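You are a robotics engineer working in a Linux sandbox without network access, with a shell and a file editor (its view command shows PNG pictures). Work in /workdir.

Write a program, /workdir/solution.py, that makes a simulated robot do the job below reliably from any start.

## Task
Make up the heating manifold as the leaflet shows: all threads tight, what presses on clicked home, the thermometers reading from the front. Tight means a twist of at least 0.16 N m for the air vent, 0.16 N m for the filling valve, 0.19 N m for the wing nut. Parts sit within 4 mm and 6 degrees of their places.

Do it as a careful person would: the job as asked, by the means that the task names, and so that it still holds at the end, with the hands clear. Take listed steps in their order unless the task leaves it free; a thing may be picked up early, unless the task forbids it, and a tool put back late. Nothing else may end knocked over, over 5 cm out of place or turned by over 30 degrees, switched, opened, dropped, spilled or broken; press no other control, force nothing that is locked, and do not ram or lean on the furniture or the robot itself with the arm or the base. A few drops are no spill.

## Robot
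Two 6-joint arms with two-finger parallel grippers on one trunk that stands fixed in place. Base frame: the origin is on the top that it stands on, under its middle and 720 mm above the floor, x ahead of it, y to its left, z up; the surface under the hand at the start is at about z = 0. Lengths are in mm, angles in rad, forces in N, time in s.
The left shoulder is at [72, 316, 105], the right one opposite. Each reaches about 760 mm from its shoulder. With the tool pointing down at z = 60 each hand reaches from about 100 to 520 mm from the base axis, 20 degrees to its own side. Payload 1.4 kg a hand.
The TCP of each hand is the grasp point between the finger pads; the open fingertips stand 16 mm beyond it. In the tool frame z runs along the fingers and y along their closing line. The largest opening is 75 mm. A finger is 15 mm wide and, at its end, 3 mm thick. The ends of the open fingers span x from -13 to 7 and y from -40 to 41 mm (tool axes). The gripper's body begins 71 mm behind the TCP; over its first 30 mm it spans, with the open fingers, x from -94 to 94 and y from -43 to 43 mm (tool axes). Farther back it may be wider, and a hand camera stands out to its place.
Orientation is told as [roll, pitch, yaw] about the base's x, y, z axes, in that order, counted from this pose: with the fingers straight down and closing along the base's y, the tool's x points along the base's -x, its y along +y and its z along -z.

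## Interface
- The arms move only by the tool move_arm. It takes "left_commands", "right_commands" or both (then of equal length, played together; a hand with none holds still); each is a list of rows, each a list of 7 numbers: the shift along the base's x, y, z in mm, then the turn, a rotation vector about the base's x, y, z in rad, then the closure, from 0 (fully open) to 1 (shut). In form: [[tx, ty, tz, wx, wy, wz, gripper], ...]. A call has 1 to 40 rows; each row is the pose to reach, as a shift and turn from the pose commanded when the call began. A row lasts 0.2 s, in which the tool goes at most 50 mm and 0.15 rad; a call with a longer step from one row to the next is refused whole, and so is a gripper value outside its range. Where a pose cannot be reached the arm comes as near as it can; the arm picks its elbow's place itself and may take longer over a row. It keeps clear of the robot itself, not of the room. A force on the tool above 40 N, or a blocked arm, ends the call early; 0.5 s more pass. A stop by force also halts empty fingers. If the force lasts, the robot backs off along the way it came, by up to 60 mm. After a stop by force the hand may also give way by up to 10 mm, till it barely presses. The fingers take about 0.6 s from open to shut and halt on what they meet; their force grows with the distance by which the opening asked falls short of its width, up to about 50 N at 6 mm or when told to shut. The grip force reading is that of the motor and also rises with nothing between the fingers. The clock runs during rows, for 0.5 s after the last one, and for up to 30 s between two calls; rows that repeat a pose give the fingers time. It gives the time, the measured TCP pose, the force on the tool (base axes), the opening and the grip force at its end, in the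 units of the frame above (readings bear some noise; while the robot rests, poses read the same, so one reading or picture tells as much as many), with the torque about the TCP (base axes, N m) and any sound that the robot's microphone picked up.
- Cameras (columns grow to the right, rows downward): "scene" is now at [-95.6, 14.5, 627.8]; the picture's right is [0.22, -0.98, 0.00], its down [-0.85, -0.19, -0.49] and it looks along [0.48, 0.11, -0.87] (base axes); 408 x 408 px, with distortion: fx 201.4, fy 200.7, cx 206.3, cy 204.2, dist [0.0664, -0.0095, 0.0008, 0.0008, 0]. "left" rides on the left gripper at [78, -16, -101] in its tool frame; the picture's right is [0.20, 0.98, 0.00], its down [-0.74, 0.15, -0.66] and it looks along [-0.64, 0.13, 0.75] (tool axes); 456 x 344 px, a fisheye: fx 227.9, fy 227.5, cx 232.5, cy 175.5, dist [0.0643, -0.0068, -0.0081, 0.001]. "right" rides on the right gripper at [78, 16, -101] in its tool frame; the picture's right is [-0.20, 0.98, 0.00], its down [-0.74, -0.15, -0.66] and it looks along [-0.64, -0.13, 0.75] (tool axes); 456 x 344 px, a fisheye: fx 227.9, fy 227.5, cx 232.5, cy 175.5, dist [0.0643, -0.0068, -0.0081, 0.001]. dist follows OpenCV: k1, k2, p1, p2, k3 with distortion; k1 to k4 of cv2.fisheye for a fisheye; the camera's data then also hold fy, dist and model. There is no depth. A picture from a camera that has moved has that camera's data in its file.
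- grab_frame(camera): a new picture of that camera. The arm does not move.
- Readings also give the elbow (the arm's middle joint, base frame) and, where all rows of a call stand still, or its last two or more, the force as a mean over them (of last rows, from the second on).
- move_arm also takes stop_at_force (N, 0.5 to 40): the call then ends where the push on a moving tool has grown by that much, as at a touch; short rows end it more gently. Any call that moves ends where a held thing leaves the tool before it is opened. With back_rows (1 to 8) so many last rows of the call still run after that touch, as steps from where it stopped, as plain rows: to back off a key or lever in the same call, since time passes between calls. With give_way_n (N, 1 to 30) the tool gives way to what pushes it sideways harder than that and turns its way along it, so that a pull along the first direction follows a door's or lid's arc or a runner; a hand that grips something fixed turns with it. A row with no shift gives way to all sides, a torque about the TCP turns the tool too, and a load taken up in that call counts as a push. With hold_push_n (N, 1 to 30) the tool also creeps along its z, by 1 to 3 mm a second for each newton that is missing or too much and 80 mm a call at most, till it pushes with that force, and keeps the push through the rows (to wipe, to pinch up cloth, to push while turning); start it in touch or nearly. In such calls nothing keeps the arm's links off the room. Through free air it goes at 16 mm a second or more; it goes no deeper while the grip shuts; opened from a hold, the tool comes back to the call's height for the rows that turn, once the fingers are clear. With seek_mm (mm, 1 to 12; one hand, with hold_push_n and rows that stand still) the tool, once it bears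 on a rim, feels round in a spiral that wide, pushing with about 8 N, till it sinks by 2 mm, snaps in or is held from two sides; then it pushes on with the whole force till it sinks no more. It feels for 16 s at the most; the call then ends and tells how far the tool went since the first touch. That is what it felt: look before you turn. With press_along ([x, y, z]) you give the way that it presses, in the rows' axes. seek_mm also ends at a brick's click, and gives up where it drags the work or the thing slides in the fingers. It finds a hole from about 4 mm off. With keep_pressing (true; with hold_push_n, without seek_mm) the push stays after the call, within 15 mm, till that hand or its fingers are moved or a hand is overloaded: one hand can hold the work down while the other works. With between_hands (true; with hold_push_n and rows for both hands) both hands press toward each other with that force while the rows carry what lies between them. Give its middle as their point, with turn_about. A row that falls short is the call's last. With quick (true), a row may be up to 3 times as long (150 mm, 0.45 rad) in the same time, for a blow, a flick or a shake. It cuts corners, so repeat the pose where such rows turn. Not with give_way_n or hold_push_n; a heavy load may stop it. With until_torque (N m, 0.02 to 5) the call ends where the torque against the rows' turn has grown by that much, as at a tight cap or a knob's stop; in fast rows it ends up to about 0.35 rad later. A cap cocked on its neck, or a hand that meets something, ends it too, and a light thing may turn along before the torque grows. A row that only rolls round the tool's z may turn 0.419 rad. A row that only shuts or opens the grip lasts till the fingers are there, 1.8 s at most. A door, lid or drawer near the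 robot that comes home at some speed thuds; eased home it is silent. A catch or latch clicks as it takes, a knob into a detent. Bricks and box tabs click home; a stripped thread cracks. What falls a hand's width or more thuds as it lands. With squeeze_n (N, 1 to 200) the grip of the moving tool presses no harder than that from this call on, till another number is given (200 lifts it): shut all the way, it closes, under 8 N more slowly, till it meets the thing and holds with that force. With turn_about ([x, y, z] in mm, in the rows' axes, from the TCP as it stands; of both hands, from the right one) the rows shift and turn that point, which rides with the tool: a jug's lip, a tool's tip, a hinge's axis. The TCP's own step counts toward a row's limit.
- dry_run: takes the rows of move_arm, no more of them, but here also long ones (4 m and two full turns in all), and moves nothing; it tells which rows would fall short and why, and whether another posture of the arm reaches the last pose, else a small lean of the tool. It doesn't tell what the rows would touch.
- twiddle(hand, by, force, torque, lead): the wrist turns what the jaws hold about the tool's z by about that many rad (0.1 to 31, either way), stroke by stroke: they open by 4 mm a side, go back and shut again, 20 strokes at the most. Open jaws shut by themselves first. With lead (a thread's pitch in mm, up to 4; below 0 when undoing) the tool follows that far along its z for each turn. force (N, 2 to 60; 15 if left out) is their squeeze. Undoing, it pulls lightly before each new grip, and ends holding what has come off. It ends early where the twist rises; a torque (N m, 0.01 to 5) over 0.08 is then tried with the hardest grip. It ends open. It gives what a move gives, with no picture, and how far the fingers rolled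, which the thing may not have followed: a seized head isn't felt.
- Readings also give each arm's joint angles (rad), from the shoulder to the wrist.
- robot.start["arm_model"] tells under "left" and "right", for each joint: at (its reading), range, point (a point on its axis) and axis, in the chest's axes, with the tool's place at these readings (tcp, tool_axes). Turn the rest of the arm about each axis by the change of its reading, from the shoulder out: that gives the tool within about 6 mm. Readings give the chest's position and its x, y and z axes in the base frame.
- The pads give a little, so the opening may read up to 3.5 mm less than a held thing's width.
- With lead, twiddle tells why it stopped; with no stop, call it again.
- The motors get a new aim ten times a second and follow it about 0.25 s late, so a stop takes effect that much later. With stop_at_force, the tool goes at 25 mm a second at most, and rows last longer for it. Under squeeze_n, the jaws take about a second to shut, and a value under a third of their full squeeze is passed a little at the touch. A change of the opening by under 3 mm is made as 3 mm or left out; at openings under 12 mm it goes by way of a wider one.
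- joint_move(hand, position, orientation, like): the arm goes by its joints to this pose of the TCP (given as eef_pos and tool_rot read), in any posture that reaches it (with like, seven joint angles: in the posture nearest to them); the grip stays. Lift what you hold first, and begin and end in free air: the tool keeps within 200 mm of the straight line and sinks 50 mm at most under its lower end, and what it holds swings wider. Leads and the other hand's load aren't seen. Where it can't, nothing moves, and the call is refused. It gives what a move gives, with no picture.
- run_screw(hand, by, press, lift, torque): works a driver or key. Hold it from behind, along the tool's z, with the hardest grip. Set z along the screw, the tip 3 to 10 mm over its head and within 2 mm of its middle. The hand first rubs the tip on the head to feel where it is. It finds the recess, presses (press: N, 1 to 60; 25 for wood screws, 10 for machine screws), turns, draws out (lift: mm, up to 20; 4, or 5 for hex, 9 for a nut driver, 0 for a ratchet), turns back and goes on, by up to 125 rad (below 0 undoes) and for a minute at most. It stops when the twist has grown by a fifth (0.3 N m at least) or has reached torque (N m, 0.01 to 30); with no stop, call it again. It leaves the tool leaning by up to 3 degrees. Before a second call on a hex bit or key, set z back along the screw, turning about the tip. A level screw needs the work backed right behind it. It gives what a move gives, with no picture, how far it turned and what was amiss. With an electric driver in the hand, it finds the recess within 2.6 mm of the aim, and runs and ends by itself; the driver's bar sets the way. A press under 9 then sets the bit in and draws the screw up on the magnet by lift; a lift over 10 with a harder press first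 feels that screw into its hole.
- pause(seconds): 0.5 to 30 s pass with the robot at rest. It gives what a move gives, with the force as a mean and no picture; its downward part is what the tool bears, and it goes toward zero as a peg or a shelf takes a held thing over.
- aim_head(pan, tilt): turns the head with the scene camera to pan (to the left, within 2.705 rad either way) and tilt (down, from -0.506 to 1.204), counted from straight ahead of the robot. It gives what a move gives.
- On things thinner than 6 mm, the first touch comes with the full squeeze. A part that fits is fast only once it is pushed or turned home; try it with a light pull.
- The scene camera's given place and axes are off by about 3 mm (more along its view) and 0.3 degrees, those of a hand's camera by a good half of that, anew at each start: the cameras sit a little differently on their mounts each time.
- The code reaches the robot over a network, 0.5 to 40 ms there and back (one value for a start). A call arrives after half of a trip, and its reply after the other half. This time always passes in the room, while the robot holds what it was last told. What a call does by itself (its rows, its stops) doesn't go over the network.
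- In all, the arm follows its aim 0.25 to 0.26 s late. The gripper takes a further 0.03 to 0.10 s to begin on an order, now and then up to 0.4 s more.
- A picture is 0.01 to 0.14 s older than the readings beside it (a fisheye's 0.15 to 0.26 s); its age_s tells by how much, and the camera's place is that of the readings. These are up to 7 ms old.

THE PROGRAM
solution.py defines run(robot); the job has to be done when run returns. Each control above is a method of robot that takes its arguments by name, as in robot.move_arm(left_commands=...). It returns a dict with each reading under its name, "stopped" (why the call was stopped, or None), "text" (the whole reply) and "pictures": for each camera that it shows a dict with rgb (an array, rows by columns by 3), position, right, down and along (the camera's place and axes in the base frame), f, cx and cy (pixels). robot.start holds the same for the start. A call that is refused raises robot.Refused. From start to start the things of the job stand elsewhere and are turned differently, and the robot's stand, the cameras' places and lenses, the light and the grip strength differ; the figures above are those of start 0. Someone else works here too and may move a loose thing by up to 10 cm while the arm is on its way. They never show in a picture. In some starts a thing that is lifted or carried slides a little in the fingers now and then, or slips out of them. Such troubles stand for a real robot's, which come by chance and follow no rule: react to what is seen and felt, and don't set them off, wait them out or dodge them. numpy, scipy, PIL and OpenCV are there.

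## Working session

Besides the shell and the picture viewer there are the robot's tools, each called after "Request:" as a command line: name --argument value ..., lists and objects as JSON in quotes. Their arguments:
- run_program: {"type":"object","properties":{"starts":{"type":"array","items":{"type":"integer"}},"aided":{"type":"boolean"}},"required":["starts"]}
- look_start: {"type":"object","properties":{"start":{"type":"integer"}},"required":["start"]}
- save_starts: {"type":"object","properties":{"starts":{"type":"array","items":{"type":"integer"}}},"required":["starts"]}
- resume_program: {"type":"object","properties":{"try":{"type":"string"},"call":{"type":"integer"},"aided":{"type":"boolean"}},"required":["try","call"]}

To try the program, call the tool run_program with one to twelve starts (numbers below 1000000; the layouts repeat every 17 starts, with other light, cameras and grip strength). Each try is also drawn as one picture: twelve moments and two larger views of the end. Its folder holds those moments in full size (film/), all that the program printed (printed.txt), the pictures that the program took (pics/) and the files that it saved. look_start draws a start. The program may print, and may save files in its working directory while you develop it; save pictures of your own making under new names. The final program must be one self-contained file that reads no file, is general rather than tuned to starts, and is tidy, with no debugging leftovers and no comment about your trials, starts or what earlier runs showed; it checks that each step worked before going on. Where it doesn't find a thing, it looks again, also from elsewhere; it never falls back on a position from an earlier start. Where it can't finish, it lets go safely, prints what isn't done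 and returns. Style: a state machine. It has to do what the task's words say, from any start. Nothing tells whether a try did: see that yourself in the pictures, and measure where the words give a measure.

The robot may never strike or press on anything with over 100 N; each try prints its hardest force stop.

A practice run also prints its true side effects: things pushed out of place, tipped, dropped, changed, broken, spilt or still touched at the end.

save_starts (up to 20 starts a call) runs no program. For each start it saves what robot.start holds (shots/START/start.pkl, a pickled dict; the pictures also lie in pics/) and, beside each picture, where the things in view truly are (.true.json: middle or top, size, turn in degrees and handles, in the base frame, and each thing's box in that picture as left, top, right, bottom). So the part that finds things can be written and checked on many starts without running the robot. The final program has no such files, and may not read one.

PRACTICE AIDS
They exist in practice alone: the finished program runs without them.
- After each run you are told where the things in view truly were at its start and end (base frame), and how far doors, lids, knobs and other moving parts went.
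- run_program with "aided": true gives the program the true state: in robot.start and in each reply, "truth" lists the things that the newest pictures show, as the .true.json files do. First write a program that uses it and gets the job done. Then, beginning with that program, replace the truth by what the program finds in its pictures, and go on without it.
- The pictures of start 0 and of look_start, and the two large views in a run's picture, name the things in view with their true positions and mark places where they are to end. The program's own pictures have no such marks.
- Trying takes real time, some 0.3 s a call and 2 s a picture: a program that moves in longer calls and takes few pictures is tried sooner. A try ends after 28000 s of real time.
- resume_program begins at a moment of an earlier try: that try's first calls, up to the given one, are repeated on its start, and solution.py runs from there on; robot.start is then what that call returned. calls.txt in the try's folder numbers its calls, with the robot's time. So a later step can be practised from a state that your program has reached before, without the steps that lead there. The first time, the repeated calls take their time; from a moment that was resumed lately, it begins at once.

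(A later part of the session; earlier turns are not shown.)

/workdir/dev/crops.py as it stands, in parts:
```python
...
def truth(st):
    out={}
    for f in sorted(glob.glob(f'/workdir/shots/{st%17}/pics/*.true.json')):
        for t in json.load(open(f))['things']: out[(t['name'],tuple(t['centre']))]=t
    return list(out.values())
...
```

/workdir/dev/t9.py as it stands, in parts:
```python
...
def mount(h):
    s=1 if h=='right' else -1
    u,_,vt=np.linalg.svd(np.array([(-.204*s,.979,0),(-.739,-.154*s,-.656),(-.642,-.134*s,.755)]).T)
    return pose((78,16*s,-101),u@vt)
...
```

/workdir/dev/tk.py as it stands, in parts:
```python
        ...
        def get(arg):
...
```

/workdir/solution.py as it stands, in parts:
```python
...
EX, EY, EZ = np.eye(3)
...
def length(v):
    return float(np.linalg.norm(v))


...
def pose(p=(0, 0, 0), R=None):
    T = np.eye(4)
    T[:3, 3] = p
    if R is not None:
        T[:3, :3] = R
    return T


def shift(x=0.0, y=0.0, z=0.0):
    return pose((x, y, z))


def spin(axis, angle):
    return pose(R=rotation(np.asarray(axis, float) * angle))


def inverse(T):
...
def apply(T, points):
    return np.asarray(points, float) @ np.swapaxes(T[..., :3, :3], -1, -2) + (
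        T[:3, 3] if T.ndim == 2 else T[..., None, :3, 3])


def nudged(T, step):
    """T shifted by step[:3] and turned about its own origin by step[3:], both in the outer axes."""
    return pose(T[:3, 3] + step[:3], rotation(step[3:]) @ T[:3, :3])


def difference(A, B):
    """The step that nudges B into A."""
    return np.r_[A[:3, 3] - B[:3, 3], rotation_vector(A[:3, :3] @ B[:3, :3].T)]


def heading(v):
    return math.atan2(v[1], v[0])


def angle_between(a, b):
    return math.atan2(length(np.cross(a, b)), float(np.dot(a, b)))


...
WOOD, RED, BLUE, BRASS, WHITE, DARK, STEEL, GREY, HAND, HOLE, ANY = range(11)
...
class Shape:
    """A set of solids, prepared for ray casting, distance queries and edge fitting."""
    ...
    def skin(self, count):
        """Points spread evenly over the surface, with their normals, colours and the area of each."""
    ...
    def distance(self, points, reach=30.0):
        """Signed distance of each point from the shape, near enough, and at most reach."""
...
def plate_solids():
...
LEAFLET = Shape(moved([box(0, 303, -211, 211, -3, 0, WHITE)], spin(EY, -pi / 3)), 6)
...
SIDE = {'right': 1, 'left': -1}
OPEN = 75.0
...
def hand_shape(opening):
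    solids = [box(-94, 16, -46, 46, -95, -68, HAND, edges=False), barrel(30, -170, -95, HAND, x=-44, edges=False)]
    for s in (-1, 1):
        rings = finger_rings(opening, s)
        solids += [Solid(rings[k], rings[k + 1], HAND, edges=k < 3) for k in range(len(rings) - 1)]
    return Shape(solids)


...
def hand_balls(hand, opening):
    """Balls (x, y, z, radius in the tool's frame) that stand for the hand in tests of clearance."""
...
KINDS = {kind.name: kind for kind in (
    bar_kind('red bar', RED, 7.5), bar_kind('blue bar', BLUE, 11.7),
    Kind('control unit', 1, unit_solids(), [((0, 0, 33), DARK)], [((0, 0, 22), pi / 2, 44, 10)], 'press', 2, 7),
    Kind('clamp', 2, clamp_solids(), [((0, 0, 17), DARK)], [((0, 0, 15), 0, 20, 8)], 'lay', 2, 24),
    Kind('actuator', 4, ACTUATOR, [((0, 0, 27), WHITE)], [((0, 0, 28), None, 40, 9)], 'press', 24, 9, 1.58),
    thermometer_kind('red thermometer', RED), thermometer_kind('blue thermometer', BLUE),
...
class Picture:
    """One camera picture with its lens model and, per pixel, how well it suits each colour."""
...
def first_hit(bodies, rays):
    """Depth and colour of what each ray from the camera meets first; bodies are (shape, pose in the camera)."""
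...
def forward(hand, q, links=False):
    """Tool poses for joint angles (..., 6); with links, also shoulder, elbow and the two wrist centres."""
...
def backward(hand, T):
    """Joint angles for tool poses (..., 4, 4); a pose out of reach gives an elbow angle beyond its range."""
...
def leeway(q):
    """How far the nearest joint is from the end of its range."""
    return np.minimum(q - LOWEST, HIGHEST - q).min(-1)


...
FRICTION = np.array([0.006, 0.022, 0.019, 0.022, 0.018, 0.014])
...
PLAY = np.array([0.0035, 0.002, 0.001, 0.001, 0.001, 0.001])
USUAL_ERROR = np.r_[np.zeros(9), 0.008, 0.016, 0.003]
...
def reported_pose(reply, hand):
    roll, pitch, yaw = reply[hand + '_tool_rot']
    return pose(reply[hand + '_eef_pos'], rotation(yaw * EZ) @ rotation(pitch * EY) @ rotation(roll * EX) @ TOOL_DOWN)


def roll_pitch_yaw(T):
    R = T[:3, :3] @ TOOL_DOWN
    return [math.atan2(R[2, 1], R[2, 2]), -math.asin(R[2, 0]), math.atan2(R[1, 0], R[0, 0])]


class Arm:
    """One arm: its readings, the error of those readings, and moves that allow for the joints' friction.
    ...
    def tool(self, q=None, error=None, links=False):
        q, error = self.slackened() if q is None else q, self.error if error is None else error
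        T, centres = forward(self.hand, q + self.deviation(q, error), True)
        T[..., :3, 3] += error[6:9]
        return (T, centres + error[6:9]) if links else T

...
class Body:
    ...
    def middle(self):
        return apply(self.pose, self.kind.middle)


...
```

```bash
cd /workdir && cat src/i_job.py dev/logger.py dev/x_survey.py dev/mk.sh dev/tk.py dev/vw.py dev/crops.py
```

```text
# -------------------------------------------------------------------------------------------- the job


def say(*words):
    print(*words, flush=True)


class Bench:
    """Getting to know the bench: where the plate, the leaflet and the parts are, and how the arms' readings err."""

    def __init__(self, robot):
        self.robot = robot
        self.arms = [Arm(robot, hand) for hand in SIDE]
        self.room = Room(self.arms)
        self.planner = Planner(self.room)
        self.plate = Shape(plate_solids(), 4)
        self.sample = {}

    def travel(self, arm, goal, opening=None, rest=3):
        """Takes the arm to a posture by a clear path."""
        for other in self.arms:
            if other is not arm and np.abs(other.q - PARKED).max() > 0.2 and other.load is None:
                self.park(other)
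        arm.anchor()
        path = self.planner.route(arm, goal, max(arm.opening if opening is None else opening, arm.width))
        if path is None:
            raise Trouble(f'the {arm.hand} arm has no clear way')
        arm.follow(path, opening, rest)

    def park(self, arm):
        arm.anchor()
        path = self.planner.route(arm, PARKED, arm.width)
        arm.follow(path or self.way_up(arm) + [PARKED], rest=0)

    @staticmethod
    def way_up(arm):
        """A way straight up and back from wherever the arm is, to above everything."""
        path = list(column(arm, arm.tool(), [40, 90]))
        return path + [np.r_[path[-1][0], PARKED[1:5], path[-1][5]]]

    def clear_the_view(self):
        for arm in self.arms:
            arm.anchor()
            arm.follow(self.way_up(arm) + [PARKED], OPEN, rest=0)

    def head_sweep(self, pan):
        self.robot.aim_head(pan=pan, tilt=1.0)
        self.robot.pause(seconds=0.5)
        return Sweep(Picture(self.robot.grab_frame(camera='scene')['pictures']['scene']), self.room.bodies())

    def find_fixture(self, sweep, shape, key, colour, wanted, spread, spans):
        camera = inverse(sweep.picture.pose)
        guesses = sweep.guesses(shape.skin(600), np.eye(4), key, colour, np.arange(-0.4, 0.41, 0.05), wanted, 8, 4, 30)
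        fits = [fit_edges(sweep.picture, shape, camera @ T, information(spread, camera[:3, :3]), spans=spans) for T in guesses]
        fit = max(fits, key=lambda fit: fit.support * fit.count, default=None)
        if fit is None or fit.support < 0.7:
            return None
        T = sweep.picture.pose @ fit.pose
        return Body(shape, shift(*T[:2, 3]) @ spin(EZ, heading(T[:3, 0])))

    def find_fixtures(self):
        """Finds the plate, the leaflet and the bars with the head's camera."""
        room = self.room
        for pan in (0.0, 0.5, -0.5, 0.25, -0.25):
            sweep = self.head_sweep(pan)
            room.plate = room.plate or self.find_fixture(sweep, self.plate, (-BAR_X, 60, PLATE_TOP), BLUE, room.on_bench,
                                                         [15, 15, 2, 0.005, 0.005, 0.1], (5, 3, 2, 1.5))
            room.leaflet = room.leaflet or self.find_fixture(sweep, LEAFLET, (10, 0, 17), WHITE, room.on_bench,
                                                             [25, 25, 2, 0.005, 0.02, 0.1], (10, 7, 5, 3, 2))
            if room.plate and room.leaflet:
                sweep.hide(in_camera(sweep.picture, room.bodies()))
                for kind in self.missing(['red bar', 'blue bar']):
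                    room.add(sweep.parts(kind, room.on_bench, room.bodies(), 2)[:1])
                if not self.missing(['red bar', 'blue bar']):
                    return
        if not (room.plate and room.leaflet):
            raise Trouble('the plate or the leaflet is not to be seen')

    def missing(self, names=KINDS, merit=0.2):
        return [KINDS[name] for name in names
                if sum(part.kind.name == name and part.merit > merit for part in self.room.parts) < KINDS[name].count]

    def tour(self, arm, postures):
        """Pictures from these postures, taken in a short round; those that can't be reached are left out."""
        postures = list(postures)
        while postures:
            k = int(np.argmin([(np.abs(q - arm.q) * (2.5, 2, 2, 1, 1, 1)).max() for q in postures]))
            try:
                self.travel(arm, postures.pop(k), OPEN)
            except Trouble:
                continue
            yield arm.look()

    def free_views(self, arm, postures):
        return self.room.clearance(arm, postures, OPEN) > 25

    def calibrate(self, arm):
        """Looks at the plate from several sides and fits the error of the arm's readings to what is seen."""
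        room, sightings, pictures = self.room, [], []
        self.sample[arm] = arm.look()
        points = apply(room.plate.pose, [(x, y, PLATE_TOP) for x in (-70, 0, 70) for y in (-110, 0, 110)])
        postures, sight = self.planner.viewpoints(arm, self.sample[arm], points)
        postures = postures[np.argsort(-sight.sum(1))[:160]]
        postures = spread_out(postures[self.free_views(arm, postures)] * (2, 2, 2, 1, 1, 0.7), 7) / (2, 2, 2, 1, 1, 0.7)
        for picture in self.tour(arm, postures):
            pictures.append(picture)
            T = inverse(picture.pose) @ room.plate.pose
            wide = len(sightings) < 3
            starts = [spin(axis, 0.06) @ T for axis in (EX, -EX, EY, -EY)] * wide + [T]
            fits = [fit_edges(picture, self.plate, S, information([20] * 3 + [0.1] * 3), picture.hand, anchor=T,
                              spans=(20, 14, 10, 6, 4, 2.5, 2)) for S in starts]
            fit = max(fits, key=lambda fit: fit.count)
            if fit.support > 0.55:
                sightings.append((arm.slackened(), fit))
                arm.calibrate(sightings, room.plate.pose)
        if len(sightings) < 3:
            raise Trouble(f'the {arm.hand} camera does not make out the plate')
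        arm.find_mount(pictures)
        arm.calibrate(sightings, room.plate.pose)

    def cells(self):
        """A grid of points over the part of the bench on which loose parts may lie."""
        p = np.array([(x, y, 15.0) for x in range(90, 760, 40) for y in range(-700, 701, 40)])
        return p[self.room.on_bench(p) & (self.room.plate.shape.distance(apply(inverse(self.room.plate.pose), p)) > 10)]

    def scan(self, arm, points, kinds, wanted, enough=lambda: False, most=9):
        """Looks at these points from as few postures as will do, and takes in the parts seen."""
        postures, sight = self.planner.viewpoints(arm, self.sample[arm], points)
        sight *= self.planner.random.uniform(0.8, 1, (len(sight), 1))
        chosen, seen = [], np.zeros(len(points))
        while len(chosen) < most:
            gain = np.maximum(sight - seen, 0).sum(1)
            k = int(np.argmax(gain))
            if gain[k] < max(0.3, 0.012 * len(points)):
                break
            if self.free_views(arm, postures[k:k + 1])[0]:
                chosen.append(postures[k])
                seen = np.maximum(seen, np.minimum(1.4 * sight[k], 1))
            sight[k] = 0
        for picture in self.tour(arm, chosen):
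            self.take_in(picture, kinds, wanted)
            if enough():
                return

    def take_in(self, picture, kinds, wanted):
        """Adds the parts of these kinds that the picture shows to what is known."""
        room, eye = self.room, picture.pose[:3, 3]
        fixed = [body for body in room.bodies() if body.kind is None or body.kind not in kinds or body.place is not None]
        sweep = Sweep(picture, fixed)
        for kind in kinds:
            found = sweep.parts(kind, lambda p: wanted(p) & (np.linalg.norm(p - eye, axis=1) < 450), fixed, kind.count + 1)
            room.add(found)
            sure = [part for part in found if part.merit > 0.45 and part in room.parts]
            fixed = fixed + sure
            sweep.hide(in_camera(picture, sure))

    def survey(self, arm, kinds):
        cells = self.cells()
        cells = cells[cells[:, 1] * SIDE[arm.hand] < 30]
        self.scan(arm, cells, kinds, self.room.on_bench)


# ---- development logging
import pickle, time
np.set_printoptions(precision=3, suppress=True, linewidth=200)
_LOG = open('log.txt', 'w'); _PICS = []; _T0 = time.time(); _ROB = {}
def log(*a):
    _LOG.write('%6.0f %5.0f %3d ' % (time.time() - _T0, _ROB.get('t', 0), _ROB.get('n', 0)) + ' '.join(str(np.round(x, 3)) if isinstance(x, (float, np.ndarray)) else str(x) for x in a) + '\n'); _LOG.flush()
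class Spy:
    def __init__(s, r): s._r = r; s.start = r.start; s.Refused = r.Refused; s.f = open('calls.pkl', 'wb')
    def __getattr__(s, k):
        def call(**kw):
            o = getattr(s._r, k)(**kw); _ROB['n'] = _ROB.get('n', 0) + 1; _ROB['t'] = o.get('t', _ROB.get('t', 0))
            if k == 'grab_frame': _ROB['pic'] = o['pictures'][kw['camera']]
            else: pickle.dump((_ROB['n'], k, kw, {a: b for a, b in o.items() if a != 'pictures'}), s.f); s.f.flush()
            return o
        return call
_look = Arm.look; _PF = open('pics.pkl', 'wb')
def look(self):
    p = _look(self); d = dict(_ROB['pic']); d['rgb'] = cv2.imencode('.jpg', d['rgb'][..., ::-1], [cv2.IMWRITE_JPEG_QUALITY, 97, cv2.IMWRITE_JPEG_SAMPLING_FACTOR, cv2.IMWRITE_JPEG_SAMPLING_FACTOR_444])[1]
    pickle.dump(dict(n=_ROB['n'], data=d, pose=p.pose, mount=self.mount, width=self.width, hand=self.hand, q=self.q, held=self.held, load=self.load and self.load.kind.name, state=_ROB['dump']() if 'dump' in _ROB else None), _PF); _PF.flush()
    return p
Arm.look = look
def dump(b):
    r = b.room
    return dict(plate=r.plate and r.plate.pose, leaflet=r.leaflet and r.leaflet.pose, parts=[(p.kind.name, p.pose, p.merit, p.place, any(p is a.load for a in b.arms)) for p in r.parts],
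                arms=[(a.error, a.mount, a.friction, a.q) for a in b.arms])
def run(robot):
    b = Bench(Spy(robot)); _ROB['dump'] = lambda: dump(b)
    b.clear_the_view(); log('parked')
    b.find_fixtures(); log('fixtures', b.room.plate.pose[:2, 3], b.room.leaflet.pose[:2, 3], [(p.kind.name, round(p.merit, 2)) for p in b.room.parts])
    for arm in b.arms:
        b.calibrate(arm); log('cal', arm.hand, arm.error, arm.mount[:3, 3], arm.friction)
        b.survey(arm, list(KINDS.values())); log('surveyed')
    for p in sorted(b.room.parts, key=lambda p: (p.kind.name, -p.merit)): log(p.kind.name, p.merit, p.middle.round(), round(p.pose[2, 2], 2))
    b.room.keep_best(); pickle.dump(dump(b), open('state.pkl', 'wb'))
    print([k.name for k in b.missing()])
#!/bin/bash
# usage: mk.sh [extra dev files appended]
cd /workdir; cat src/*.py "$@" > solution.py
import sys,glob,pickle,time,json,os
sys.path.insert(0,'/workdir/dev')
from vw import sheet,up
import numpy as np
np.set_printoptions(precision=3,suppress=True,linewidth=220)
for _f in sorted(glob.glob('/workdir/src/*.py')): exec(compile(open(_f).read(),_f,'exec'))
def overlay(pic,items,s=3,crop=None,flip=True,others=(),ground=WOOD,allv=False):
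    im=up(pic.rgb.astype(np.uint8),s).copy();UV=[]
    for sh,T in items:
        oth=[x for x in items if x[0] is not sh or x[1] is not T]+list(others)
        if allv:
            point,along,fa,fb,solid=sh.edges();sg=point-inverse(T)[:3,3];idx=np.nonzero((fa*sg).sum(1)*(fb*sg).sum(1)<0)[0]
            p=apply(T,point[idx]);d,_=first_hit([(sh,T)]+oth,unit(p));idx=idx[d>np.linalg.norm(p,axis=1)-1.5]
        else: idx=outline(pic,sh,T,oth,ground)[0]
        uv=pic.pixels(apply(T,sh.edges()[0][idx]));UV.append(uv)
        for u,v in (uv+0.5)*s-0.5: cv2.circle(im,(int(round(u)),int(round(v))),1 if s>2 else 0,(0,255,0),-1)
    if crop is not None:
        if np.isscalar(crop):
            c=pic.pixels(apply(items[0][1],items[0][0].corners.mean(0)));crop=(c[0]-crop,c[1]-crop,c[0]+crop,c[1]+crop)
        x0,y0,x1,y1=[int(v) for v in crop];P=400
        im=cv2.copyMakeBorder(im,P*s,P*s,P*s,P*s,cv2.BORDER_CONSTANT)[(y0+P)*s:(y1+P)*s,(x0+P)*s:(x1+P)*s]
    return im[::-1,::-1] if flip and pic.fisheye else im
def bundle(make,P,free,views,iters=3,span=2.5,spacing=2.0,verbose=True,ground=WOOD,pstd=3.0):
    """views: list of dict(pic,T,prior,others,anchor)"""
    P=dict(P);P0=dict(P)
    for it in range(iters):
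        cache={}
        def get(arg):
            if arg not in cache:
                mk=(lambda Q:make(Q)) if arg is None else (lambda Q:make(Q,*arg))
                sh=Shape(mk(P),spacing);E=sh.edges();D=[]
                for k in free:
                    Q=dict(P);Q[k]+=1e-5;e=Shape(mk(Q),spacing).edges()[0]
                    if len(e)!=len(E[0]): Q[k]-=2e-5;e=Shape(mk(Q),spacing).edges()[0];D.append((E[0]-e)/1e-5 if len(e)==len(E[0]) else 0*E[0])
                    else: D.append((e-E[0])/1e-5)
                cache[arg]=sh,E,np.array(D)
            return cache[arg]
        n=len(free);H=np.eye(n)/pstd**2;g=np.array([P0[k]-P[k] for k in free])/pstd**2;res=[]
        for v in views:
            sh,E,D=get(v.get('arg'));pic=v['pic'];sp=span if it==iters-1 or span<3 else span
            f=fit_edges(pic,sh,v['T'],v['prior'],v.get('others',()),v.get('ground',ground),spans=(sp,sp),anchor=v.get('anchor'));v['T']=T=f.pose;v['fit']=f
            if f.count<6: continue
            idx,normal,found,q,inner,outer=f.edges
            p=apply(T,E[0][idx]);uv=pic.pixels(p);miss=((found-uv)*normal).sum(1)
            rate=np.stack([((pic.pixels(p+0.1*e)-uv)*normal).sum(1)/0.1 for e in np.eye(3)],1)
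            J=np.c_[rate,np.cross(p-T[:3,3],rate)];K=np.einsum('knj,nj->nk',D[:,idx],rate@T[:3,:3])
            w=q/(1+(miss/(0.4*sp))**2)**2/0.25
            A=np.linalg.inv(J.T@(J*w[:,None])+v['prior']);B=K.T@(J*w[:,None]);gj=J.T@(w*miss)-v['prior']@difference(T,v.get('anchor',T))
            H+=K.T@(K*w[:,None])-B@A@B.T;g+=K.T@(w*miss)-B@A@gj;res.append(np.c_[miss,q,inner,outer])
        C=np.linalg.inv(H);d=C@g
        for k,x in zip(free,d): P[k]+=x
    res=np.vstack(res)
    if verbose:
        print(', '.join(f'{k}={P[k]:.2f}({s:.2f})' for k,s in zip(free,np.sqrt(np.diag(C)))))
        for a,b in sorted({(int(a),int(b)) for a,b in res[:,2:]}):
            m=res[(res[:,2]==a)&(res[:,3]==b)&(res[:,1]>0.1),0]
            if len(m)>30: print('  %d/%d n=%d med %.2f mad %.2f;'%(a,b,len(m),np.median(m),1.48*np.median(np.abs(m-np.median(m)))),end='')
        print()
    return P
import sys;sys.path.insert(0,'/workdir/dev')
from base import *
from PIL import Image,ImageDraw
np.set_printoptions(precision=3,suppress=True,linewidth=200)
def sheet(ims,cols,out='/workdir/v/a.png',labels=None):
    w=max(i.shape[1] for i in ims);h=max(i.shape[0] for i in ims);rows=(len(ims)+cols-1)//cols
    W=Image.new('RGB',(w*cols,h*rows));d=ImageDraw.Draw(W)
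    for k,i in enumerate(ims):
        W.paste(Image.fromarray(np.ascontiguousarray(i)),((k%cols)*w,(k//cols)*h))
        if labels: d.text(((k%cols)*w+3,(k//cols)*h+2),str(labels[k]),fill=(0,255,0),stroke_width=1,stroke_fill=(0,0,0))
    W.save(out)
def up(i,s): return cv2.resize(i,None,fx=s,fy=s,interpolation=cv2.INTER_CUBIC)
from tk import *
import base
def truth(st):
    out={}
    for f in sorted(glob.glob(f'/workdir/shots/{st%17}/pics/*.true.json')):
        for t in json.load(open(f))['things']: out[(t['name'],tuple(t['centre']))]=t
    return list(out.values())
RUNS=[('006',0),('006',3),('007',0),('007',3),('005',0),('005',3),('005',2),('004',0),('008',0)]
_L={}
def log(run,st):
    if (run,st) not in _L: _L[run,st]=pickle.load(open(f'/workdir/runs/{run}_start{st}/log.pkl','rb'))
    return _L[run,st]
def candidates(name,maxd=230):
    out=[]
    for run,st in RUNS:
        try: L=log(run,st)
        except Exception: continue
        for i,(cam,tag,d,r) in enumerate(L):
            if cam=='scene': continue
            for t in truth(st):
                if name not in t['name']: continue
                uv=base.project(d,[t['centre']])[0];dist=np.linalg.norm(np.array(t['centre'])-d['position'])
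                if dist<maxd and 40<uv[0]<416 and 25<uv[1]<280 and (uv[1]<150 or 170<uv[0]<290): out.append((dist,run,st,i,t,uv))
    return sorted(out,key=lambda x:x[0])
def crop(run,st,i,uv,r,size=220):
    im=log(run,st)[i][2]['rgb'];im=cv2.copyMakeBorder(im,200,200,200,200,0);u,v=np.round(uv).astype(int)+200
    return cv2.resize(im[v-r:v+r,u-r:u+r],(size,size),interpolation=cv2.INTER_CUBIC)[::-1,::-1]
if __name__=='__main__':
    ims=[];lab=[]
    for name in sys.argv[2:]:
        C=candidates(name)[:int(sys.argv[1])]
        for dist,run,st,i,t,uv in C:
            ims.append(crop(run,st,i,uv,int(228/dist*(0.55*max(t['size'])+14))));lab.append(f'{run}/{st}/{i} d{dist:.0f} y{t["yaw"]:.0f} t{t["tilt"]}')
    sheet(ims,6,labels=lab)
```

View /workdir/start0/pics/000_scene.png

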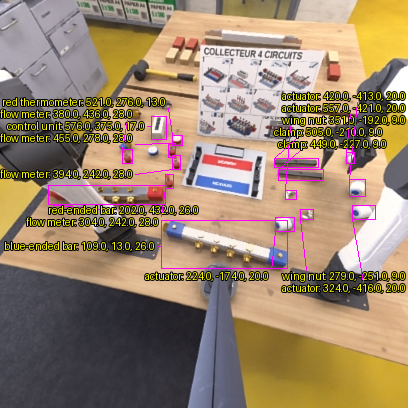

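Request:
run_program --starts '[0,1,4]'

```text
start 0: the program crashed; ended at 25 s after 14 calls; force stops 0; side effects: none; picture: runs/009_start0/film.png
truly, at the start (base frame, mm): red-ended bar middle [202.0, 432.0, 26.0], turned -78.0 degrees; blue-ended bar middle [109.0, 13.0, 26.0], turned -93.0 degrees; clamp middle [449.0, -227.0, 9.0], turned 5.0 degrees; clamp middle [505.0, -210.0, 9.0], turned -170.0 degrees; control unit middle [576.0, 375.0, 17.0], turned -169.0 degrees; wing nut middle [279.0, -251.0, 9.0], turned 54.0 degrees; wing nut middle [351.0, -192.0, 9.0], turned -136.0 degrees; flow meter middle [394.0, 242.0, 28.0], turned -68.0 degrees; flow meter middle [304.0, 242.0, 28.0], turned -82.0 degrees; flow meter middle [455.0, 278.0, 28.0], turned -86.0 degrees; flow meter middle [380.0, 436.0, 28.0], turned -64.0 degrees; actuator middle [224.0, -174.0, 20.0], turned 118.0 degrees; actuator middle [557.0, -421.0, 20.0], turned -146.0 degrees; actuator middle [324.0, -416.0, 20.0], turned 114.0 degrees; actuator middle [420.0, -413.0, 20.0], turned 158.0 degrees; red thermometer middle [521.0, 276.0, 13.0], turned -65.0 degrees
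truly, at the end (base frame, mm): red-ended bar middle [202.0, 432.0, 26.0], turned -78.0 degrees; blue-ended bar middle [109.0, 13.0, 26.0], turned -93.0 degrees; clamp middle [449.0, -227.0, 9.0], turned 5.0 degrees; clamp middle [505.0, -210.0, 9.0], turned -170.0 degrees; control unit middle [576.0, 375.0, 17.0], turned -169.0 degrees; wing nut middle [279.0, -251.0, 9.0], turned 54.0 degrees; wing nut middle [351.0, -192.0, 9.0], turned -136.0 degrees; flow meter middle [394.0, 242.0, 28.0], turned -68.0 degrees; flow meter middle [304.0, 242.0, 28.0], turned -82.0 degrees; flow meter middle [455.0, 278.0, 28.0], turned -86.0 degrees; actuator middle [224.0, -174.0, 20.0], turned 118.0 degrees; actuator middle [557.0, -421.0, 20.0], turned -146.0 degrees; actuator middle [324.0, -416.0, 20.0], turned 114.0 degrees; actuator middle [420.0, -413.0, 20.0], turned 158.0 degrees; red thermometer middle [521.0, 276.0, 13.0], turned -65.0 degrees; blue thermometer middle [438.0, 350.0, 13.0], turned -89.0 degrees
Traceback (most recent call last):
  File "solution.py", line 1521, in run
    b.calibrate(arm); log('cal', arm.hand, arm.error, arm.mount[:3, 3], arm.friction)
    ~~~~~~~~~~~^^^^^
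  File "solution.py", line 1432, in calibrate
    postures = spread_out(postures[self.free_views(arm, postures)] * (2, 2, 2, 1, 1, 0.7), 7) / (2, 2, 2, 1, 1, 0.7)
               ~~~~~~~~~~^^^^^^^^^^^^^^^^^^^^^^^^^^^^^^^^^^^^^^^^^^^^^^^^^^^^^^^^^^^^^^^^^^^^
  File "solution.py", line 104, in spread_out
    gap = np.minimum(gap, np.linalg.norm(points - points[chosen[-1]], axis=1))
                                                  ~~~~~~^^^^^^^^^^^^
IndexError: index 0 is out of bounds for axis 0 with size 0

start 1: the program crashed; ended at 29 s after 20 calls; force stops 0; side effects: none; picture: runs/009_start1/film.png
truly, at the start (base frame, mm): red-ended bar middle [199.0, 191.0, 26.0], turned -84.0 degrees; blue-ended bar middle [167.0, -303.0, 26.0], turned -90.0 degrees; clamp middle [402.0, -315.0, 9.0], turned 14.0 degrees; clamp middle [534.0, -320.0, 9.0], turned -149.0 degrees; control unit middle [472.0, 420.0, 17.0], turned 51.0 degrees; wing nut middle [392.0, -484.0, 9.0], turned -39.0 degrees; wing nut middle [510.0, -559.0, 9.0], turned -44.0 degrees; flow meter middle [315.0, 196.0, 28.0], turned -117.0 degrees; flow meter middle [361.0, 249.0, 12.0], turned 3.0 degrees; flow meter middle [343.0, 305.0, 28.0], turned -98.0 degrees; flow meter middle [366.0, 375.0, 28.0], turned -80.0 degrees; actuator middle [246.0, -71.0, 20.0], turned -14.0 degrees; actuator middle [259.0, -228.0, 20.0], turned -67.0 degrees; actuator middle [324.0, -413.0, 25.0], turned -120.0 degrees; actuator middle [235.0, -410.0, 20.0], turned 88.0 degrees; red thermometer middle [412.0, 178.0, 13.0], turned -75.0 degrees
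truly, at the end (base frame, mm): red-ended bar middle [199.0, 191.0, 26.0], turned -84.0 degrees; blue-ended bar middle [167.0, -303.0, 26.0], turned -90.0 degrees; clamp middle [402.0, -315.0, 9.0], turned 14.0 degrees; clamp middle [534.0, -320.0, 9.0], turned -149.0 degrees; control unit middle [472.0, 420.0, 17.0], turned 51.0 degrees; wing nut middle [392.0, -484.0, 9.0], turned -39.0 degrees; wing nut middle [510.0, -559.0, 9.0], turned -44.0 degrees; flow meter middle [315.0, 196.0, 28.0], turned -117.0 degrees; flow meter middle [361.0, 249.0, 12.0], turned 3.0 degrees; flow meter middle [343.0, 305.0, 28.0], turned -98.0 degrees; flow meter middle [366.0, 375.0, 28.0], turned -80.0 degrees; actuator middle [246.0, -71.0, 20.0], turned -14.0 degrees; actuator middle [259.0, -228.0, 20.0], turned -67.0 degrees; actuator middle [324.0, -413.0, 25.0], turned -120.0 degrees; actuator middle [235.0, -410.0, 20.0], turned 88.0 degrees; red thermometer middle [412.0, 178.0, 13.0], turned -75.0 degrees
Traceback (most recent call last):
  File "solution.py", line 1521, in run
    b.calibrate(arm); log('cal', arm.hand, arm.error, arm.mount[:3, 3], arm.friction)
    ~~~~~~~~~~~^^^^^
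  File "solution.py", line 1432, in calibrate
    postures = spread_out(postures[self.free_views(arm, postures)] * (2, 2, 2, 1, 1, 0.7), 7) / (2, 2, 2, 1, 1, 0.7)
               ~~~~~~~~~~^^^^^^^^^^^^^^^^^^^^^^^^^^^^^^^^^^^^^^^^^^^^^^^^^^^^^^^^^^^^^^^^^^^^
  File "solution.py", line 104, in spread_out
    gap = np.minimum(gap, np.linalg.norm(points - points[chosen[-1]], axis=1))
                                                  ~~~~~~^^^^^^^^^^^^
IndexError: index 0 is out of bounds for axis 0 with size 0

start 4: the program crashed; ended at 32 s after 20 calls; force stops 0; side effects: none; picture: runs/009_start4/film.png
truly, at the start (base frame, mm): red-ended bar middle [239.0, 96.0, 26.0], turned 85.0 degrees; blue-ended bar middle [199.0, -474.0, 26.0], turned -170.0 degrees; clamp middle [443.0, -460.0, 9.0], turned -171.0 degrees; clamp middle [568.0, -473.0, 9.0], turned -139.0 degrees; control unit middle [595.0, 213.0, 17.0], turned -107.0 degrees; wing nut middle [586.0, -575.0, 9.0], turned -124.0 degrees; flow meter middle [331.0, 72.0, 12.0], turned 76.0 degrees; flow meter middle [330.0, 149.0, 28.0], turned -106.0 degrees; flow meter middle [373.0, 240.0, 28.0], turned -120.0 degrees; flow meter middle [329.0, 333.0, 12.0], turned 19.0 degrees; actuator middle [159.0, -272.0, 20.0], turned 46.0 degrees; actuator middle [379.0, -655.0, 20.0], turned 14.0 degrees; actuator middle [536.0, -346.0, 20.0], turned 71.0 degrees; actuator middle [247.0, -607.0, 20.0], turned 91.0 degrees; red thermometer middle [450.0, 54.0, 13.0], turned -79.0 degrees; blue thermometer middle [434.0, 145.0, 13.0], turned -98.0 degrees
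truly, at the end (base frame, mm): red-ended bar middle [239.0, 96.0, 26.0], turned 85.0 degrees; blue-ended bar middle [199.0, -474.0, 26.0], turned -170.0 degrees; clamp middle [443.0, -460.0, 9.0], turned -171.0 degrees; clamp middle [568.0, -473.0, 9.0], turned -139.0 degrees; control unit middle [595.0, 213.0, 17.0], turned -107.0 degrees; wing nut middle [586.0, -575.0, 9.0], turned -124.0 degrees; wing nut middle [466.0, -627.0, 9.0], turned -146.0 degrees; flow meter middle [331.0, 72.0, 12.0], turned 76.0 degrees; flow meter middle [330.0, 149.0, 28.0], turned -106.0 degrees; flow meter middle [373.0, 240.0, 28.0], turned -120.0 degrees; flow meter middle [329.0, 333.0, 12.0], turned 19.0 degrees; actuator middle [159.0, -272.0, 20.0], turned 46.0 degrees; actuator middle [379.0, -655.0, 20.0], turned 14.0 degrees; actuator middle [536.0, -346.0, 20.0], turned 71.0 degrees; actuator middle [247.0, -607.0, 20.0], turned 91.0 degrees; red thermometer middle [450.0, 54.0, 13.0], turned -79.0 degrees
Traceback (most recent call last):
  File "solution.py", line 1521, in run
    b.calibrate(arm); log('cal', arm.hand, arm.error, arm.mount[:3, 3], arm.friction)
    ~~~~~~~~~~~^^^^^
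  File "solution.py", line 1432, in calibrate
    postures = spread_out(postures[self.free_views(arm, postures)] * (2, 2, 2, 1, 1, 0.7), 7) / (2, 2, 2, 1, 1, 0.7)
               ~~~~~~~~~~^^^^^^^^^^^^^^^^^^^^^^^^^^^^^^^^^^^^^^^^^^^^^^^^^^^^^^^^^^^^^^^^^^^^
  File "solution.py", line 104, in spread_out
    gap = np.minimum(gap, np.linalg.norm(points - points[chosen[-1]], axis=1))
                                                  ~~~~~~^^^^^^^^^^^^
IndexError: index 0 is out of bounds for axis 0 with size 0
```

```bash
cd /workdir && sed -i 's/self.room.clearance(arm, postures, OPEN) > 25/self.room.clearance(arm, postures, OPEN) > 18/' src/i_job.py && python3 - <<'E'
import pickle
s=pickle.load(open('shots/0/start.pkl','rb'))
for k,v in s.items():
    if k not in('pictures','arm_model','text'): print(k,v)
print({k:{a:(b if a!='rgb' else b.shape) for a,b in v.items()} for k,v in s['pictures'].items()})
f=open('runs/009_start0/calls.pkl','rb')
while True:
    try: n,k,kw,o=pickle.load(f)
    except EOFError: break
    print(n,k,o.get('t'),o.get('stopped'),o['text'][:150].replace('\n','|'))
print(o['text']); print(o.keys())
E
cat runs/009_start0/log.txt runs/009_start1/log.txt runs/009_start4/log.txt; ls runs/009_start0 runs/009_start0/pics; cat runs/009_start0/calls.txt | head -20
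```

```text
stopped None
t 0.0
left_eef_pos [182.6, 525.4, 117.1]
left_tool_rot [-0.019, 0.021, 0.017]
left_force [0.6, -0.5, 0.7]
left_moment [0.0, -0.05, 0.0]
left_width 75.0
left_grasp_force 0.1
left_joint angles [-0.932, 0.059, 0.0, 1.799, 1.311, 1.576, -0.916]
left_elbow [81.1, 329.0, 368.7]
right_eef_pos [399.4, -292.1, 123.2]
right_tool_rot [0.021, 0.005, -0.009]
right_force [0.6, 0.5, -1.0]
right_moment [0.01, -0.02, -0.01]
right_width 75.0
right_grasp_force 0.1
right_joint angles [0.01, 0.443, 0.0, 1.29, 1.414, 1.55, 0.019]
right_elbow [193.0, -299.1, 344.1]
chest position [-0.0, -0.1, 105.1]
chest axes [[1.0, 0.0, 0.0], [0.0, 1.0, 0.0], [0.0, 0.0, 1.0]]
head pan, tilt [0.222, 1.058]
{'scene': {'position': array([-95.6,  14.5, 627.8]), 'right': array([ 0.2198, -0.9756,  0.    ]), 'down': array([-0.8498, -0.1914, -0.4912]), 'along': array([ 0.4792,  0.1079, -0.871 ]), 'f': 201.4, 'cx': 206.3, 'cy': 204.2, 'fy': 200.7, 'dist': array([ 0.0664, -0.0095,  0.0008,  0.0008,  0.    ]), 'model': 'radial', 'age_s': 0.04, 'rgb': (408, 408, 3)}, 'right': {'position': array([ 322.5, -277.8,  225. ]), 'right': array([0.2117, 0.9772, 0.0187]), 'down': array([ 0.7407, -0.173 ,  0.6492]), 'along': array([ 0.6376, -0.1236, -0.7603]), 'f': 227.9, 'cx': 232.5, 'cy': 175.5, 'fy': 227.5, 'dist': array([ 0.0643, -0.0068, -0.0081,  0.001 ]), 'model': 'fisheye', 'age_s': 0.217, 'rgb': (344, 456, 3)}, 'left': {'position': array([106.8, 510.3, 219.9]), 'right': array([-0.2188,  0.9757, -0.0136]), 'down': array([0.7498, 0.177 , 0.6375]), 'along': array([ 0.6244,  0.1293, -0.7703]), 'f': 227.9, 'cx': 232.5, 'cy': 175.5, 'fy': 227.5, 'dist': array([ 0.0643, -0.0068, -0.0081,  0.001 ]), 'model': 'fisheye', 'age_s': 0.196, 'rgb': (344, 456, 3)}}
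1 joint_move 0.8 None t: 0.8|left_eef_pos: [182.4, 525.4, 117.1]|left_tool_rot: [-0.019, 0.021, 0.017]|left_force: [-0.6, -0.3, 0.5]|left_moment: [0.03, 0.01, 0.0]|left_wid
2 move_arm 4.7 None t: 4.7|left_eef_pos: [182.4, 525.4, 117.1]|left_tool_rot: [-0.019, 0.021, 0.017]|left_force: [0.0, -0.5, -0.2]|left_moment: [0.0, -0.02, -0.02]|left_w
3 joint_move 5.4 None t: 5.4|left_eef_pos: [182.4, 525.3, 117.1]|left_tool_rot: [-0.019, 0.021, 0.017]|left_force: [0.1, 0.2, -0.2]|left_moment: [0.03, 0.0, -0.01]|left_wid
4 move_arm 9.6 None t: 9.6|left_eef_pos: [242.8, 584.0, 354.9]|left_tool_rot: [0.021, -0.939, 0.958]|left_force: [-0.4, -0.8, 0.9]|left_moment: [-0.05, -0.01, -0.05]|left
5 aim_head 10.7 None t: 10.7|left_eef_pos: [243.7, 583.3, 354.6]|left_tool_rot: [-0.01, -0.939, 0.996]|left_force: [0.7, -0.2, 1.0]|left_moment: [-0.03, -0.01, -0.02]|left
6 pause 11.8 None t: 11.8|left_eef_pos: [243.6, 583.4, 354.5]|left_tool_rot: [-0.01, -0.939, 0.996]|left_force: [0.7, 0.0, 0.8]|left_mean force: [0.22, 0.24, 0.69]|left
8 aim_head 18.1 None t: 18.1|left_eef_pos: [243.4, 583.6, 354.2]|left_tool_rot: [-0.011, -0.937, 0.998]|left_force: [0.2, 0.7, 0.5]|left_moment: [-0.04, 0.0, 0.0]|left_wid
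9 pause 19.1 None t: 19.1|left_eef_pos: [243.3, 583.6, 354.2]|left_tool_rot: [-0.011, -0.937, 0.998]|left_force: [0.8, 0.0, 0.6]|left_mean force: [0.21, 0.01, 0.63]|lef
11 aim_head 22.5 None t: 22.5|left_eef_pos: [243.2, 583.8, 354.2]|left_tool_rot: [-0.011, -0.937, 1.0]|left_force: [0.7, -0.2, 0.8]|left_moment: [-0.02, 0.06, -0.04]|left_w
12 pause 23.6 None t: 23.6|left_eef_pos: [243.2, 583.8, 354.2]|left_tool_rot: [-0.011, -0.937, 1.0]|left_force: [-0.2, -0.2, 0.2]|left_mean force: [0.33, 0.01, 0.49]|lef
t: 23.6
left_eef_pos: [243.2, 583.8, 354.2]
left_tool_rot: [-0.011, -0.937, 1.0]
left_force: [-0.2, -0.2, 0.2]
left_mean force: [0.33, 0.01, 0.49]
left_moment: [-0.01, 0.03, -0.01]
left_width: 75.0
left_grasp_force: 0.1
left_joint angles: [-1.004, -0.152, 0.0, 1.246, 1.11, 1.557, -0.002]
left_elbow: [49.0, 283.0, 365.9]
right_eef_pos: [240.9, -584.9, 357.0]
right_tool_rot: [-0.012, -0.95, -1.002]
right_force: [-0.9, 1.0, 0.3]
right_mean force: [0.24, 0.35, 0.73]
right_moment: [0.01, 0.0, -0.04]
right_width: 75.0
right_grasp_force: 0.1
right_joint angles: [-0.998, -0.157, 0.0, 1.244, 1.105, 1.585, 0.002]
right_elbow: [48.9, -282.1, 366.0]
chest position: [-0.0, -0.1, 105.1]
chest axes: [[1.0, 0.0, 0.0], [0.0, 1.0, 0.0], [0.0, 0.0, 1.0]]
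head pan, tilt: [-0.497, 1.0]
dict_keys(['stopped', 'text', 't', 'left_eef_pos', 'left_tool_rot', 'left_force', 'left_mean force', 'left_moment', 'left_width', 'left_grasp_force', 'left_joint angles', 'left_elbow', 'right_eef_pos', 'right_tool_rot', 'right_force', 'right_mean force', 'right_moment', 'right_width', 'right_grasp_force', 'right_joint angles', 'right_elbow', 'chest position', 'chest axes', 'head pan, tilt'])
     7    10   4 parked
    29    24  13 fixtures [399.931  55.194] [604.094   0.601] [('blue bar', 0.27), ('red bar', 0.31)]
     7     9   4 parked
    32    29  19 fixtures [404.099 -46.435] [621.312 -29.653] [('red bar', 0.51), ('blue bar', 0.16)]
     7    10   4 parked
    36    30  19 fixtures [ 403.098 -149.575] [ 609.728 -166.046] [('red bar', 0.48), ('blue bar', 0.12)]
runs/009_start0:
calls.pkl
calls.txt
film
film.png
log.txt
pics
pics.pkl
printed.txt
solution.py

runs/009_start0/pics:
000_left.json
000_left.png
000_right.json
000_right.png
000_scene.json
000_scene.png
009_scene.json
009_scene.png
013_scene.json
013_scene.png
016_scene.json
016_scene.png
017_right.json
017_right.png
1 0.8 s joint_move
2 4.7 s move_arm
3 5.4 s joint_move
4 9.6 s move_arm
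5 10.7 s aim_head
6 11.8 s pause
7 11.8 s grab_frame
8 18.1 s aim_head
9 19.1 s pause
10 19.2 s grab_frame
11 22.5 s aim_head
12 23.6 s pause
13 23.6 s grab_frame
14 25.2 s grab_frame
```

```bash
cd /workdir && cat > dev/fake.py <<'E'
"""offline stand-in robot: python3 dev/fake.py START [program]"""
import sys,os,pickle,json,glob,time
sys.path.insert(0,'/workdir/dev')
from tk import *
COL={WOOD:(205,172,140),RED:(190,35,30),BLUE:(40,80,200),BRASS:(200,160,60),WHITE:(235,235,235),DARK:(45,45,48),STEEL:(185,185,188),GREY:(150,150,152),HAND:(35,35,35),HOLE:(120,120,120),ANY:(170,170,170)}
NAMES={'red-ended bar':'red bar','blue-ended bar':'blue bar'}
def layout(st):
    f=f'/workdir/v/layouts.pkl'
    L=pickle.load(open(f,'rb')) if os.path.exists(f) else {}
    if st%17 in L: return L[st%17]
    from crops import truth
    parts=[]
    for t in truth(st):
        n=NAMES.get(t['name'],t['name'])
        if n not in KINDS: continue
        k=KINDS[n];rest=k.rests[1] if len(k.rests)>1 and abs(t['centre'][2]-k.middle[2])>1.9 or n=='wing nut' else k.rests[0]
        m=apply(rest,k.middle);parts.append((n,shift(t['centre'][0],t['centre'][1])@spin(EZ,np.radians(t['yaw']+90*('bar' in n or 'unit' in n or 'clamp' in n)))@shift(-m[0],-m[1])@rest))
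    y={0:55,1:-46,4:-150}[st%17]
    return dict(plate=shift(402,y),leaflet=shift(605,y-20),parts=parts)
class Thing:
    def __init__(s,n,T): s.kind=KINDS[n];s.shape=s.kind.shape;s.pose=T;s.hand=None;s.fixed=False
class Fake:
    class Refused(Exception): pass
    def __init__(s,st):
        s.rng=np.random.default_rng(st);s.s0=pickle.load(open(f'/workdir/shots/{st%17}/start.pkl','rb'));L=layout(st)
        s.things=[Thing(*p[:2]) for p in L['parts']];s.plate=L['plate'];s.fixed=[(Shape(plate_solids()),L['plate']),(LEAFLET,L['leaflet'])]
        s.t=0;s.pan=0.222;s.arm={}
        for h in SIDE:
            a=Arm(type('R',(),dict(start=s.s0)),h);a.error=USUAL_ERROR+s.rng.normal(size=12)*np.r_[.008,.008,.01,.03,.03,.03,0,0,0,.002,.003,.002]
            a.nominal=a.mount;a.mount=nudged(a.mount,s.rng.normal(size=6)*[1.5,1.5,1.5,.002,.002,.002]);a.cmd=forward(h,a.q);a.moment=np.zeros(3);s.arm[h]=a
        s.rays={};s.start=s.reply();s.start['pictures']=s.s0['pictures'];s.clock=time.process_time()
    def reply(s,stopped=None,text=''):
        o=dict(stopped=stopped,text=text,t=s.t)
        for h,a in s.arm.items():
            T=forward(h,a.q);o.update({h+'_eef_pos':T[:3,3].round(1),h+'_tool_rot':np.round(roll_pitch_yaw(T),3),h+'_width':a.width,h+'_force':s.rng.normal(size=3)*.5,h+'_mean force':s.rng.normal(size=3)*.2,h+'_moment':a.moment,h+'_grasp_force':20.0*any(t.hand==h for t in s.things)})
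        s.clock=time.process_time();return o
    def think(s): s.t+=min(30,time.process_time()-s.clock)
    def step(s,h,T):
        a=s.arm[h];aim=backward(h,T)
        if leeway(aim)<0: return 'falls short'
        fr=FRICTION+s.rng.normal(size=6)*.003;q=np.clip(a.q,aim-fr,aim+fr);q=np.where(np.abs(aim-a.aim)>1e-3,q,a.q);a.aim=aim
        a.sense=np.clip(a.sense+(q-a.q)/PLAY,-1,1);a.q=q;a.cmd=T;tool=a.tool()
        for t in s.things:
            if t.hand==h: t.pose=tool@t.held
        P=hand_balls(h,round(a.width));p=apply(tool,P[:,:3]);g=(p[:,2]-P[:,3]).min();w='table'
        for sh,B,n in [(*f,'fixture') for f in s.fixed]+[(t.shape,t.pose,t.kind.name) for t in s.things if t.hand!=h]:
            d=(sh.distance(apply(inverse(B),p),40)-P[:,3]).min()
            if d<g: g,w=d,n
        if g<-1.5: print('   FAKE: %s hand %.1f into %s at t=%.0f'%(h,g,w,s.t))
    def grip(s,h,w):
        a=s.arm[h];tool=a.tool();mine=[t for t in s.things if t.hand==h]
        if mine:
            t=mine[0]
            if w>a.width+1: t.hand=None;a.width=w;s.release(t)
            return
        if w<a.width:
            for t in s.things:
                p=apply(inverse(tool)@t.pose,t.shape.skin(3000)[0]) if length(t.pose[:3,3]-tool[:3,3])<220 else np.zeros((0,3))
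                p=p[(p[:,2]<14)&(p[:,2]>-20)&(p[:,0]<7)&(p[:,0]>-3-(14-p[:,2]))&(np.abs(p[:,1])<a.width/2+2)]
                if len(p) and np.ptp(p[:,1])>w:
                    off=(p[:,1].max()+p[:,1].min())/2*(not t.fixed);t.held=shift(y=-off)@inverse(tool)@t.pose;t.hand=h;a.width=np.ptp(p[:,1])-1.5
                    print('   FAKE: took',t.kind.name,'off %.1f'%off);return
        a.width=w
    def release(s,t):
        P=inverse(s.plate)@t.pose;print('   FAKE: let go',t.kind.name,'at',P[:3,3].round(1),'tilt %.2f'%angle_between(P[:3,2],EZ),'yaw %.2f'%heading(P[:3,0]))
        if abs(P[0,3]-25)<120 and abs(P[1,3])<175: t.fixed=True;return
        if t.pose[2,2]>.9: t.pose=shift(*t.pose[:2,3])@spin(EZ,heading(t.pose[:3,0]))
        else: t.pose[2,3]-=apply(t.pose,t.shape.corners)[:,2].min()
    def move_arm(s,left_commands=None,right_commands=None,**kw):
        s.think();text=''
        for h,rows in (('left',left_commands),('right',right_commands)):
            if rows is None: continue
            rows=np.array(rows,float);assert 1<=len(rows)<=40 and rows[:,6].min()>=0 and rows[:,6].max()<=1
            T0=s.arm[h].cmd;Ts=[T0]+[nudged(T0,r[:6]) for r in rows]
            for A,B in zip(Ts,Ts[1:]):
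                d=difference(A,B);assert length(d[:3])<=50 and (length(d[3:])<=.15 or angle_between(A[:3,2],B[:3,2])<.01 and length(d[3:])<=.419),d
            for T,r in zip(Ts[1:],rows):
                s.t+=.2;text=s.step(h,T) or '';s.grip(h,OPEN*(1-r[6]))
                if text: print('   FAKE:',text);break
        s.t+=.5;return s.reply(None,text)
    def dry_run(s,**kw): return dict(text='all fine')
    def joint_move(s,hand,position,orientation,like=None):
        s.think();s.step(hand,reported_pose({hand+'_eef_pos':position,hand+'_tool_rot':orientation},hand));s.t+=1;return s.reply()
    def pause(s,seconds): s.think();s.t+=seconds;return s.reply()
    def aim_head(s,pan,tilt): s.think();s.pan=pan;s.t+=1;return s.reply()
    def grab_frame(s,camera):
        s.think();d=dict(s.s0['pictures'][camera]);bodies=s.fixed+[(t.shape,t.pose) for t in s.things]
        if camera=='scene':
            C=told=spin(EZ,s.pan-s.s0['head pan, tilt'][0])@Picture(d).pose
        else:
            a=s.arm[camera];C=a.tool()@a.mount;told=forward(camera,a.q)@a.nominal;bodies=bodies+[(hand_shape(round(a.width)),a.tool())]
        if camera not in s.rays:
            p=Picture(d);s.rays[camera]=p.rays(np.stack(np.meshgrid(*[np.arange(n) for n in p.size]),-1).reshape(-1,2))
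        rays=s.rays[camera];depth=np.full(len(rays),np.inf);col=np.full(len(rays),WOOD)
        for sh,T in bodies:
            B=inverse(C)@T;c=apply(B,(sh.low+sh.high)/2);r=length(sh.high-sh.low)/2
            i=np.nonzero((c@c-np.maximum(rays@c,0)**2<r*r))[0]
            dd,cc=first_hit([(sh,B)],rays[i]);m=dd<depth[i];depth[i[m]]=dd[m];col[i[m]]=cc[m]
        im=np.array([COL[k] for k in range(ANY+1)],np.float32)[col].reshape(d['rgb'].shape)
        d.update(rgb=np.clip(cv2.GaussianBlur(im,(0,0),.7)+s.rng.normal(size=im.shape)*2,0,255).astype(np.uint8),position=told[:3,3],right=told[:3,0],down=told[:3,1],along=told[:3,2])
        s.clock=time.process_time();return dict(pictures={camera:d})
if __name__=='__main__':
    import runpy
    st=int(sys.argv[1]);os.makedirs(f'/workdir/v/f{st}',exist_ok=True);os.chdir(f'/workdir/v/f{st}')
    R=Fake(st);runpy.run_path(sys.argv[2] if len(sys.argv)>2 else '/workdir/solution.py')['run'](R)
    print('t',R.t)
    for h,a in R.arm.items(): print('true',h,a.error,a.mount[:3,3])
E
dev/mk.sh dev/logger.py dev/x_survey.py; export OMP_NUM_THREADS=1 OPENBLAS_NUM_THREADS=1; time python3 dev/fake.py 0 2>&1 | tail -30; cat v/f0/log.txt
```

```text
['red thermometer', 'blue thermometer', 'air vent', 'filling valve']
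t 165.91603049199963
true right [ 0.001 -0.001  0.006  0.003 -0.016  0.011  0.     0.     0.     0.005  0.014  0.003] [  74.046   15.406 -102.974]
true left [ 0.003  0.008 -0.001  0.041 -0.02   0.011  0.     0.     0.     0.006  0.015  0.003] [  76.673  -16.043 -101.139]
     0    10   4 parked
     5    12   7 fixtures [403.658  54.999] [605.575  35.133] [('red bar', 0.88), ('blue bar', 0.81)]
    10    42  29 cal right [ 0.    -0.001  0.003  0.004 -0.016  0.01   1.395  0.247  0.011  0.006  0.017  0.003] [  74.014   15.575 -102.971] [0.006 0.023 0.019 0.022 0.017 0.014]
    20    85  56 surveyed
    24   119  80 cal left [ 0.003  0.007 -0.     0.04  -0.02   0.01   1.846 -0.027  0.341  0.007  0.016  0.003] [  76.732  -16.158 -101.06 ] [0.006 0.022 0.019 0.022 0.019 0.014]
    42   166 107 surveyed
    42   166 107 actuator 0.975 [ 226. -175.   20.] -0.01
    42   166 107 actuator 0.973 [ 325. -416.   20.] -0.01
    42   166 107 actuator 0.959 [ 558. -421.   20.] -0.01
    42   166 107 actuator 0.947 [ 422. -413.   20.] -0.01
    42   166 107 blue bar 0.823 [111.  13.  26.] 1.0
    42   166 107 clamp 0.982 [ 450. -227.    8.] 1.0
    42   166 107 clamp 0.956 [ 506. -210.    9.] 1.0
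    42   166 107 control unit 0.928 [578. 375.  17.] 1.0
    42   166 107 flow meter 0.912 [456. 277.  28.] 1.0
    42   166 107 flow meter 0.893 [305. 242.  28.] 1.0
    42   166 107 flow meter 0.884 [382. 435.  28.] 1.0
    42   166 107 flow meter 0.797 [395. 241.  28.] 1.0
    42   166 107 flow meter 0.149 [149. 635.  13.] -0.14
    42   166 107 flow meter 0.14 [139. 571.  12.] -0.14
    42   166 107 red bar 0.881 [202. 432.  26.] 1.0
    42   166 107 wing nut 0.985 [ 280. -251.    9.] -0.0
    42   166 107 wing nut 0.972 [ 353. -191.    9.] 0.0
    42   166 107 wing nut 0.158 [526. 272.   9.] 0.03
    42   166 107 wing nut 0.129 [382. 221.   9.] -0.0
real	0m42.818s
user	0m41.078s
sys	0m1.688s
```

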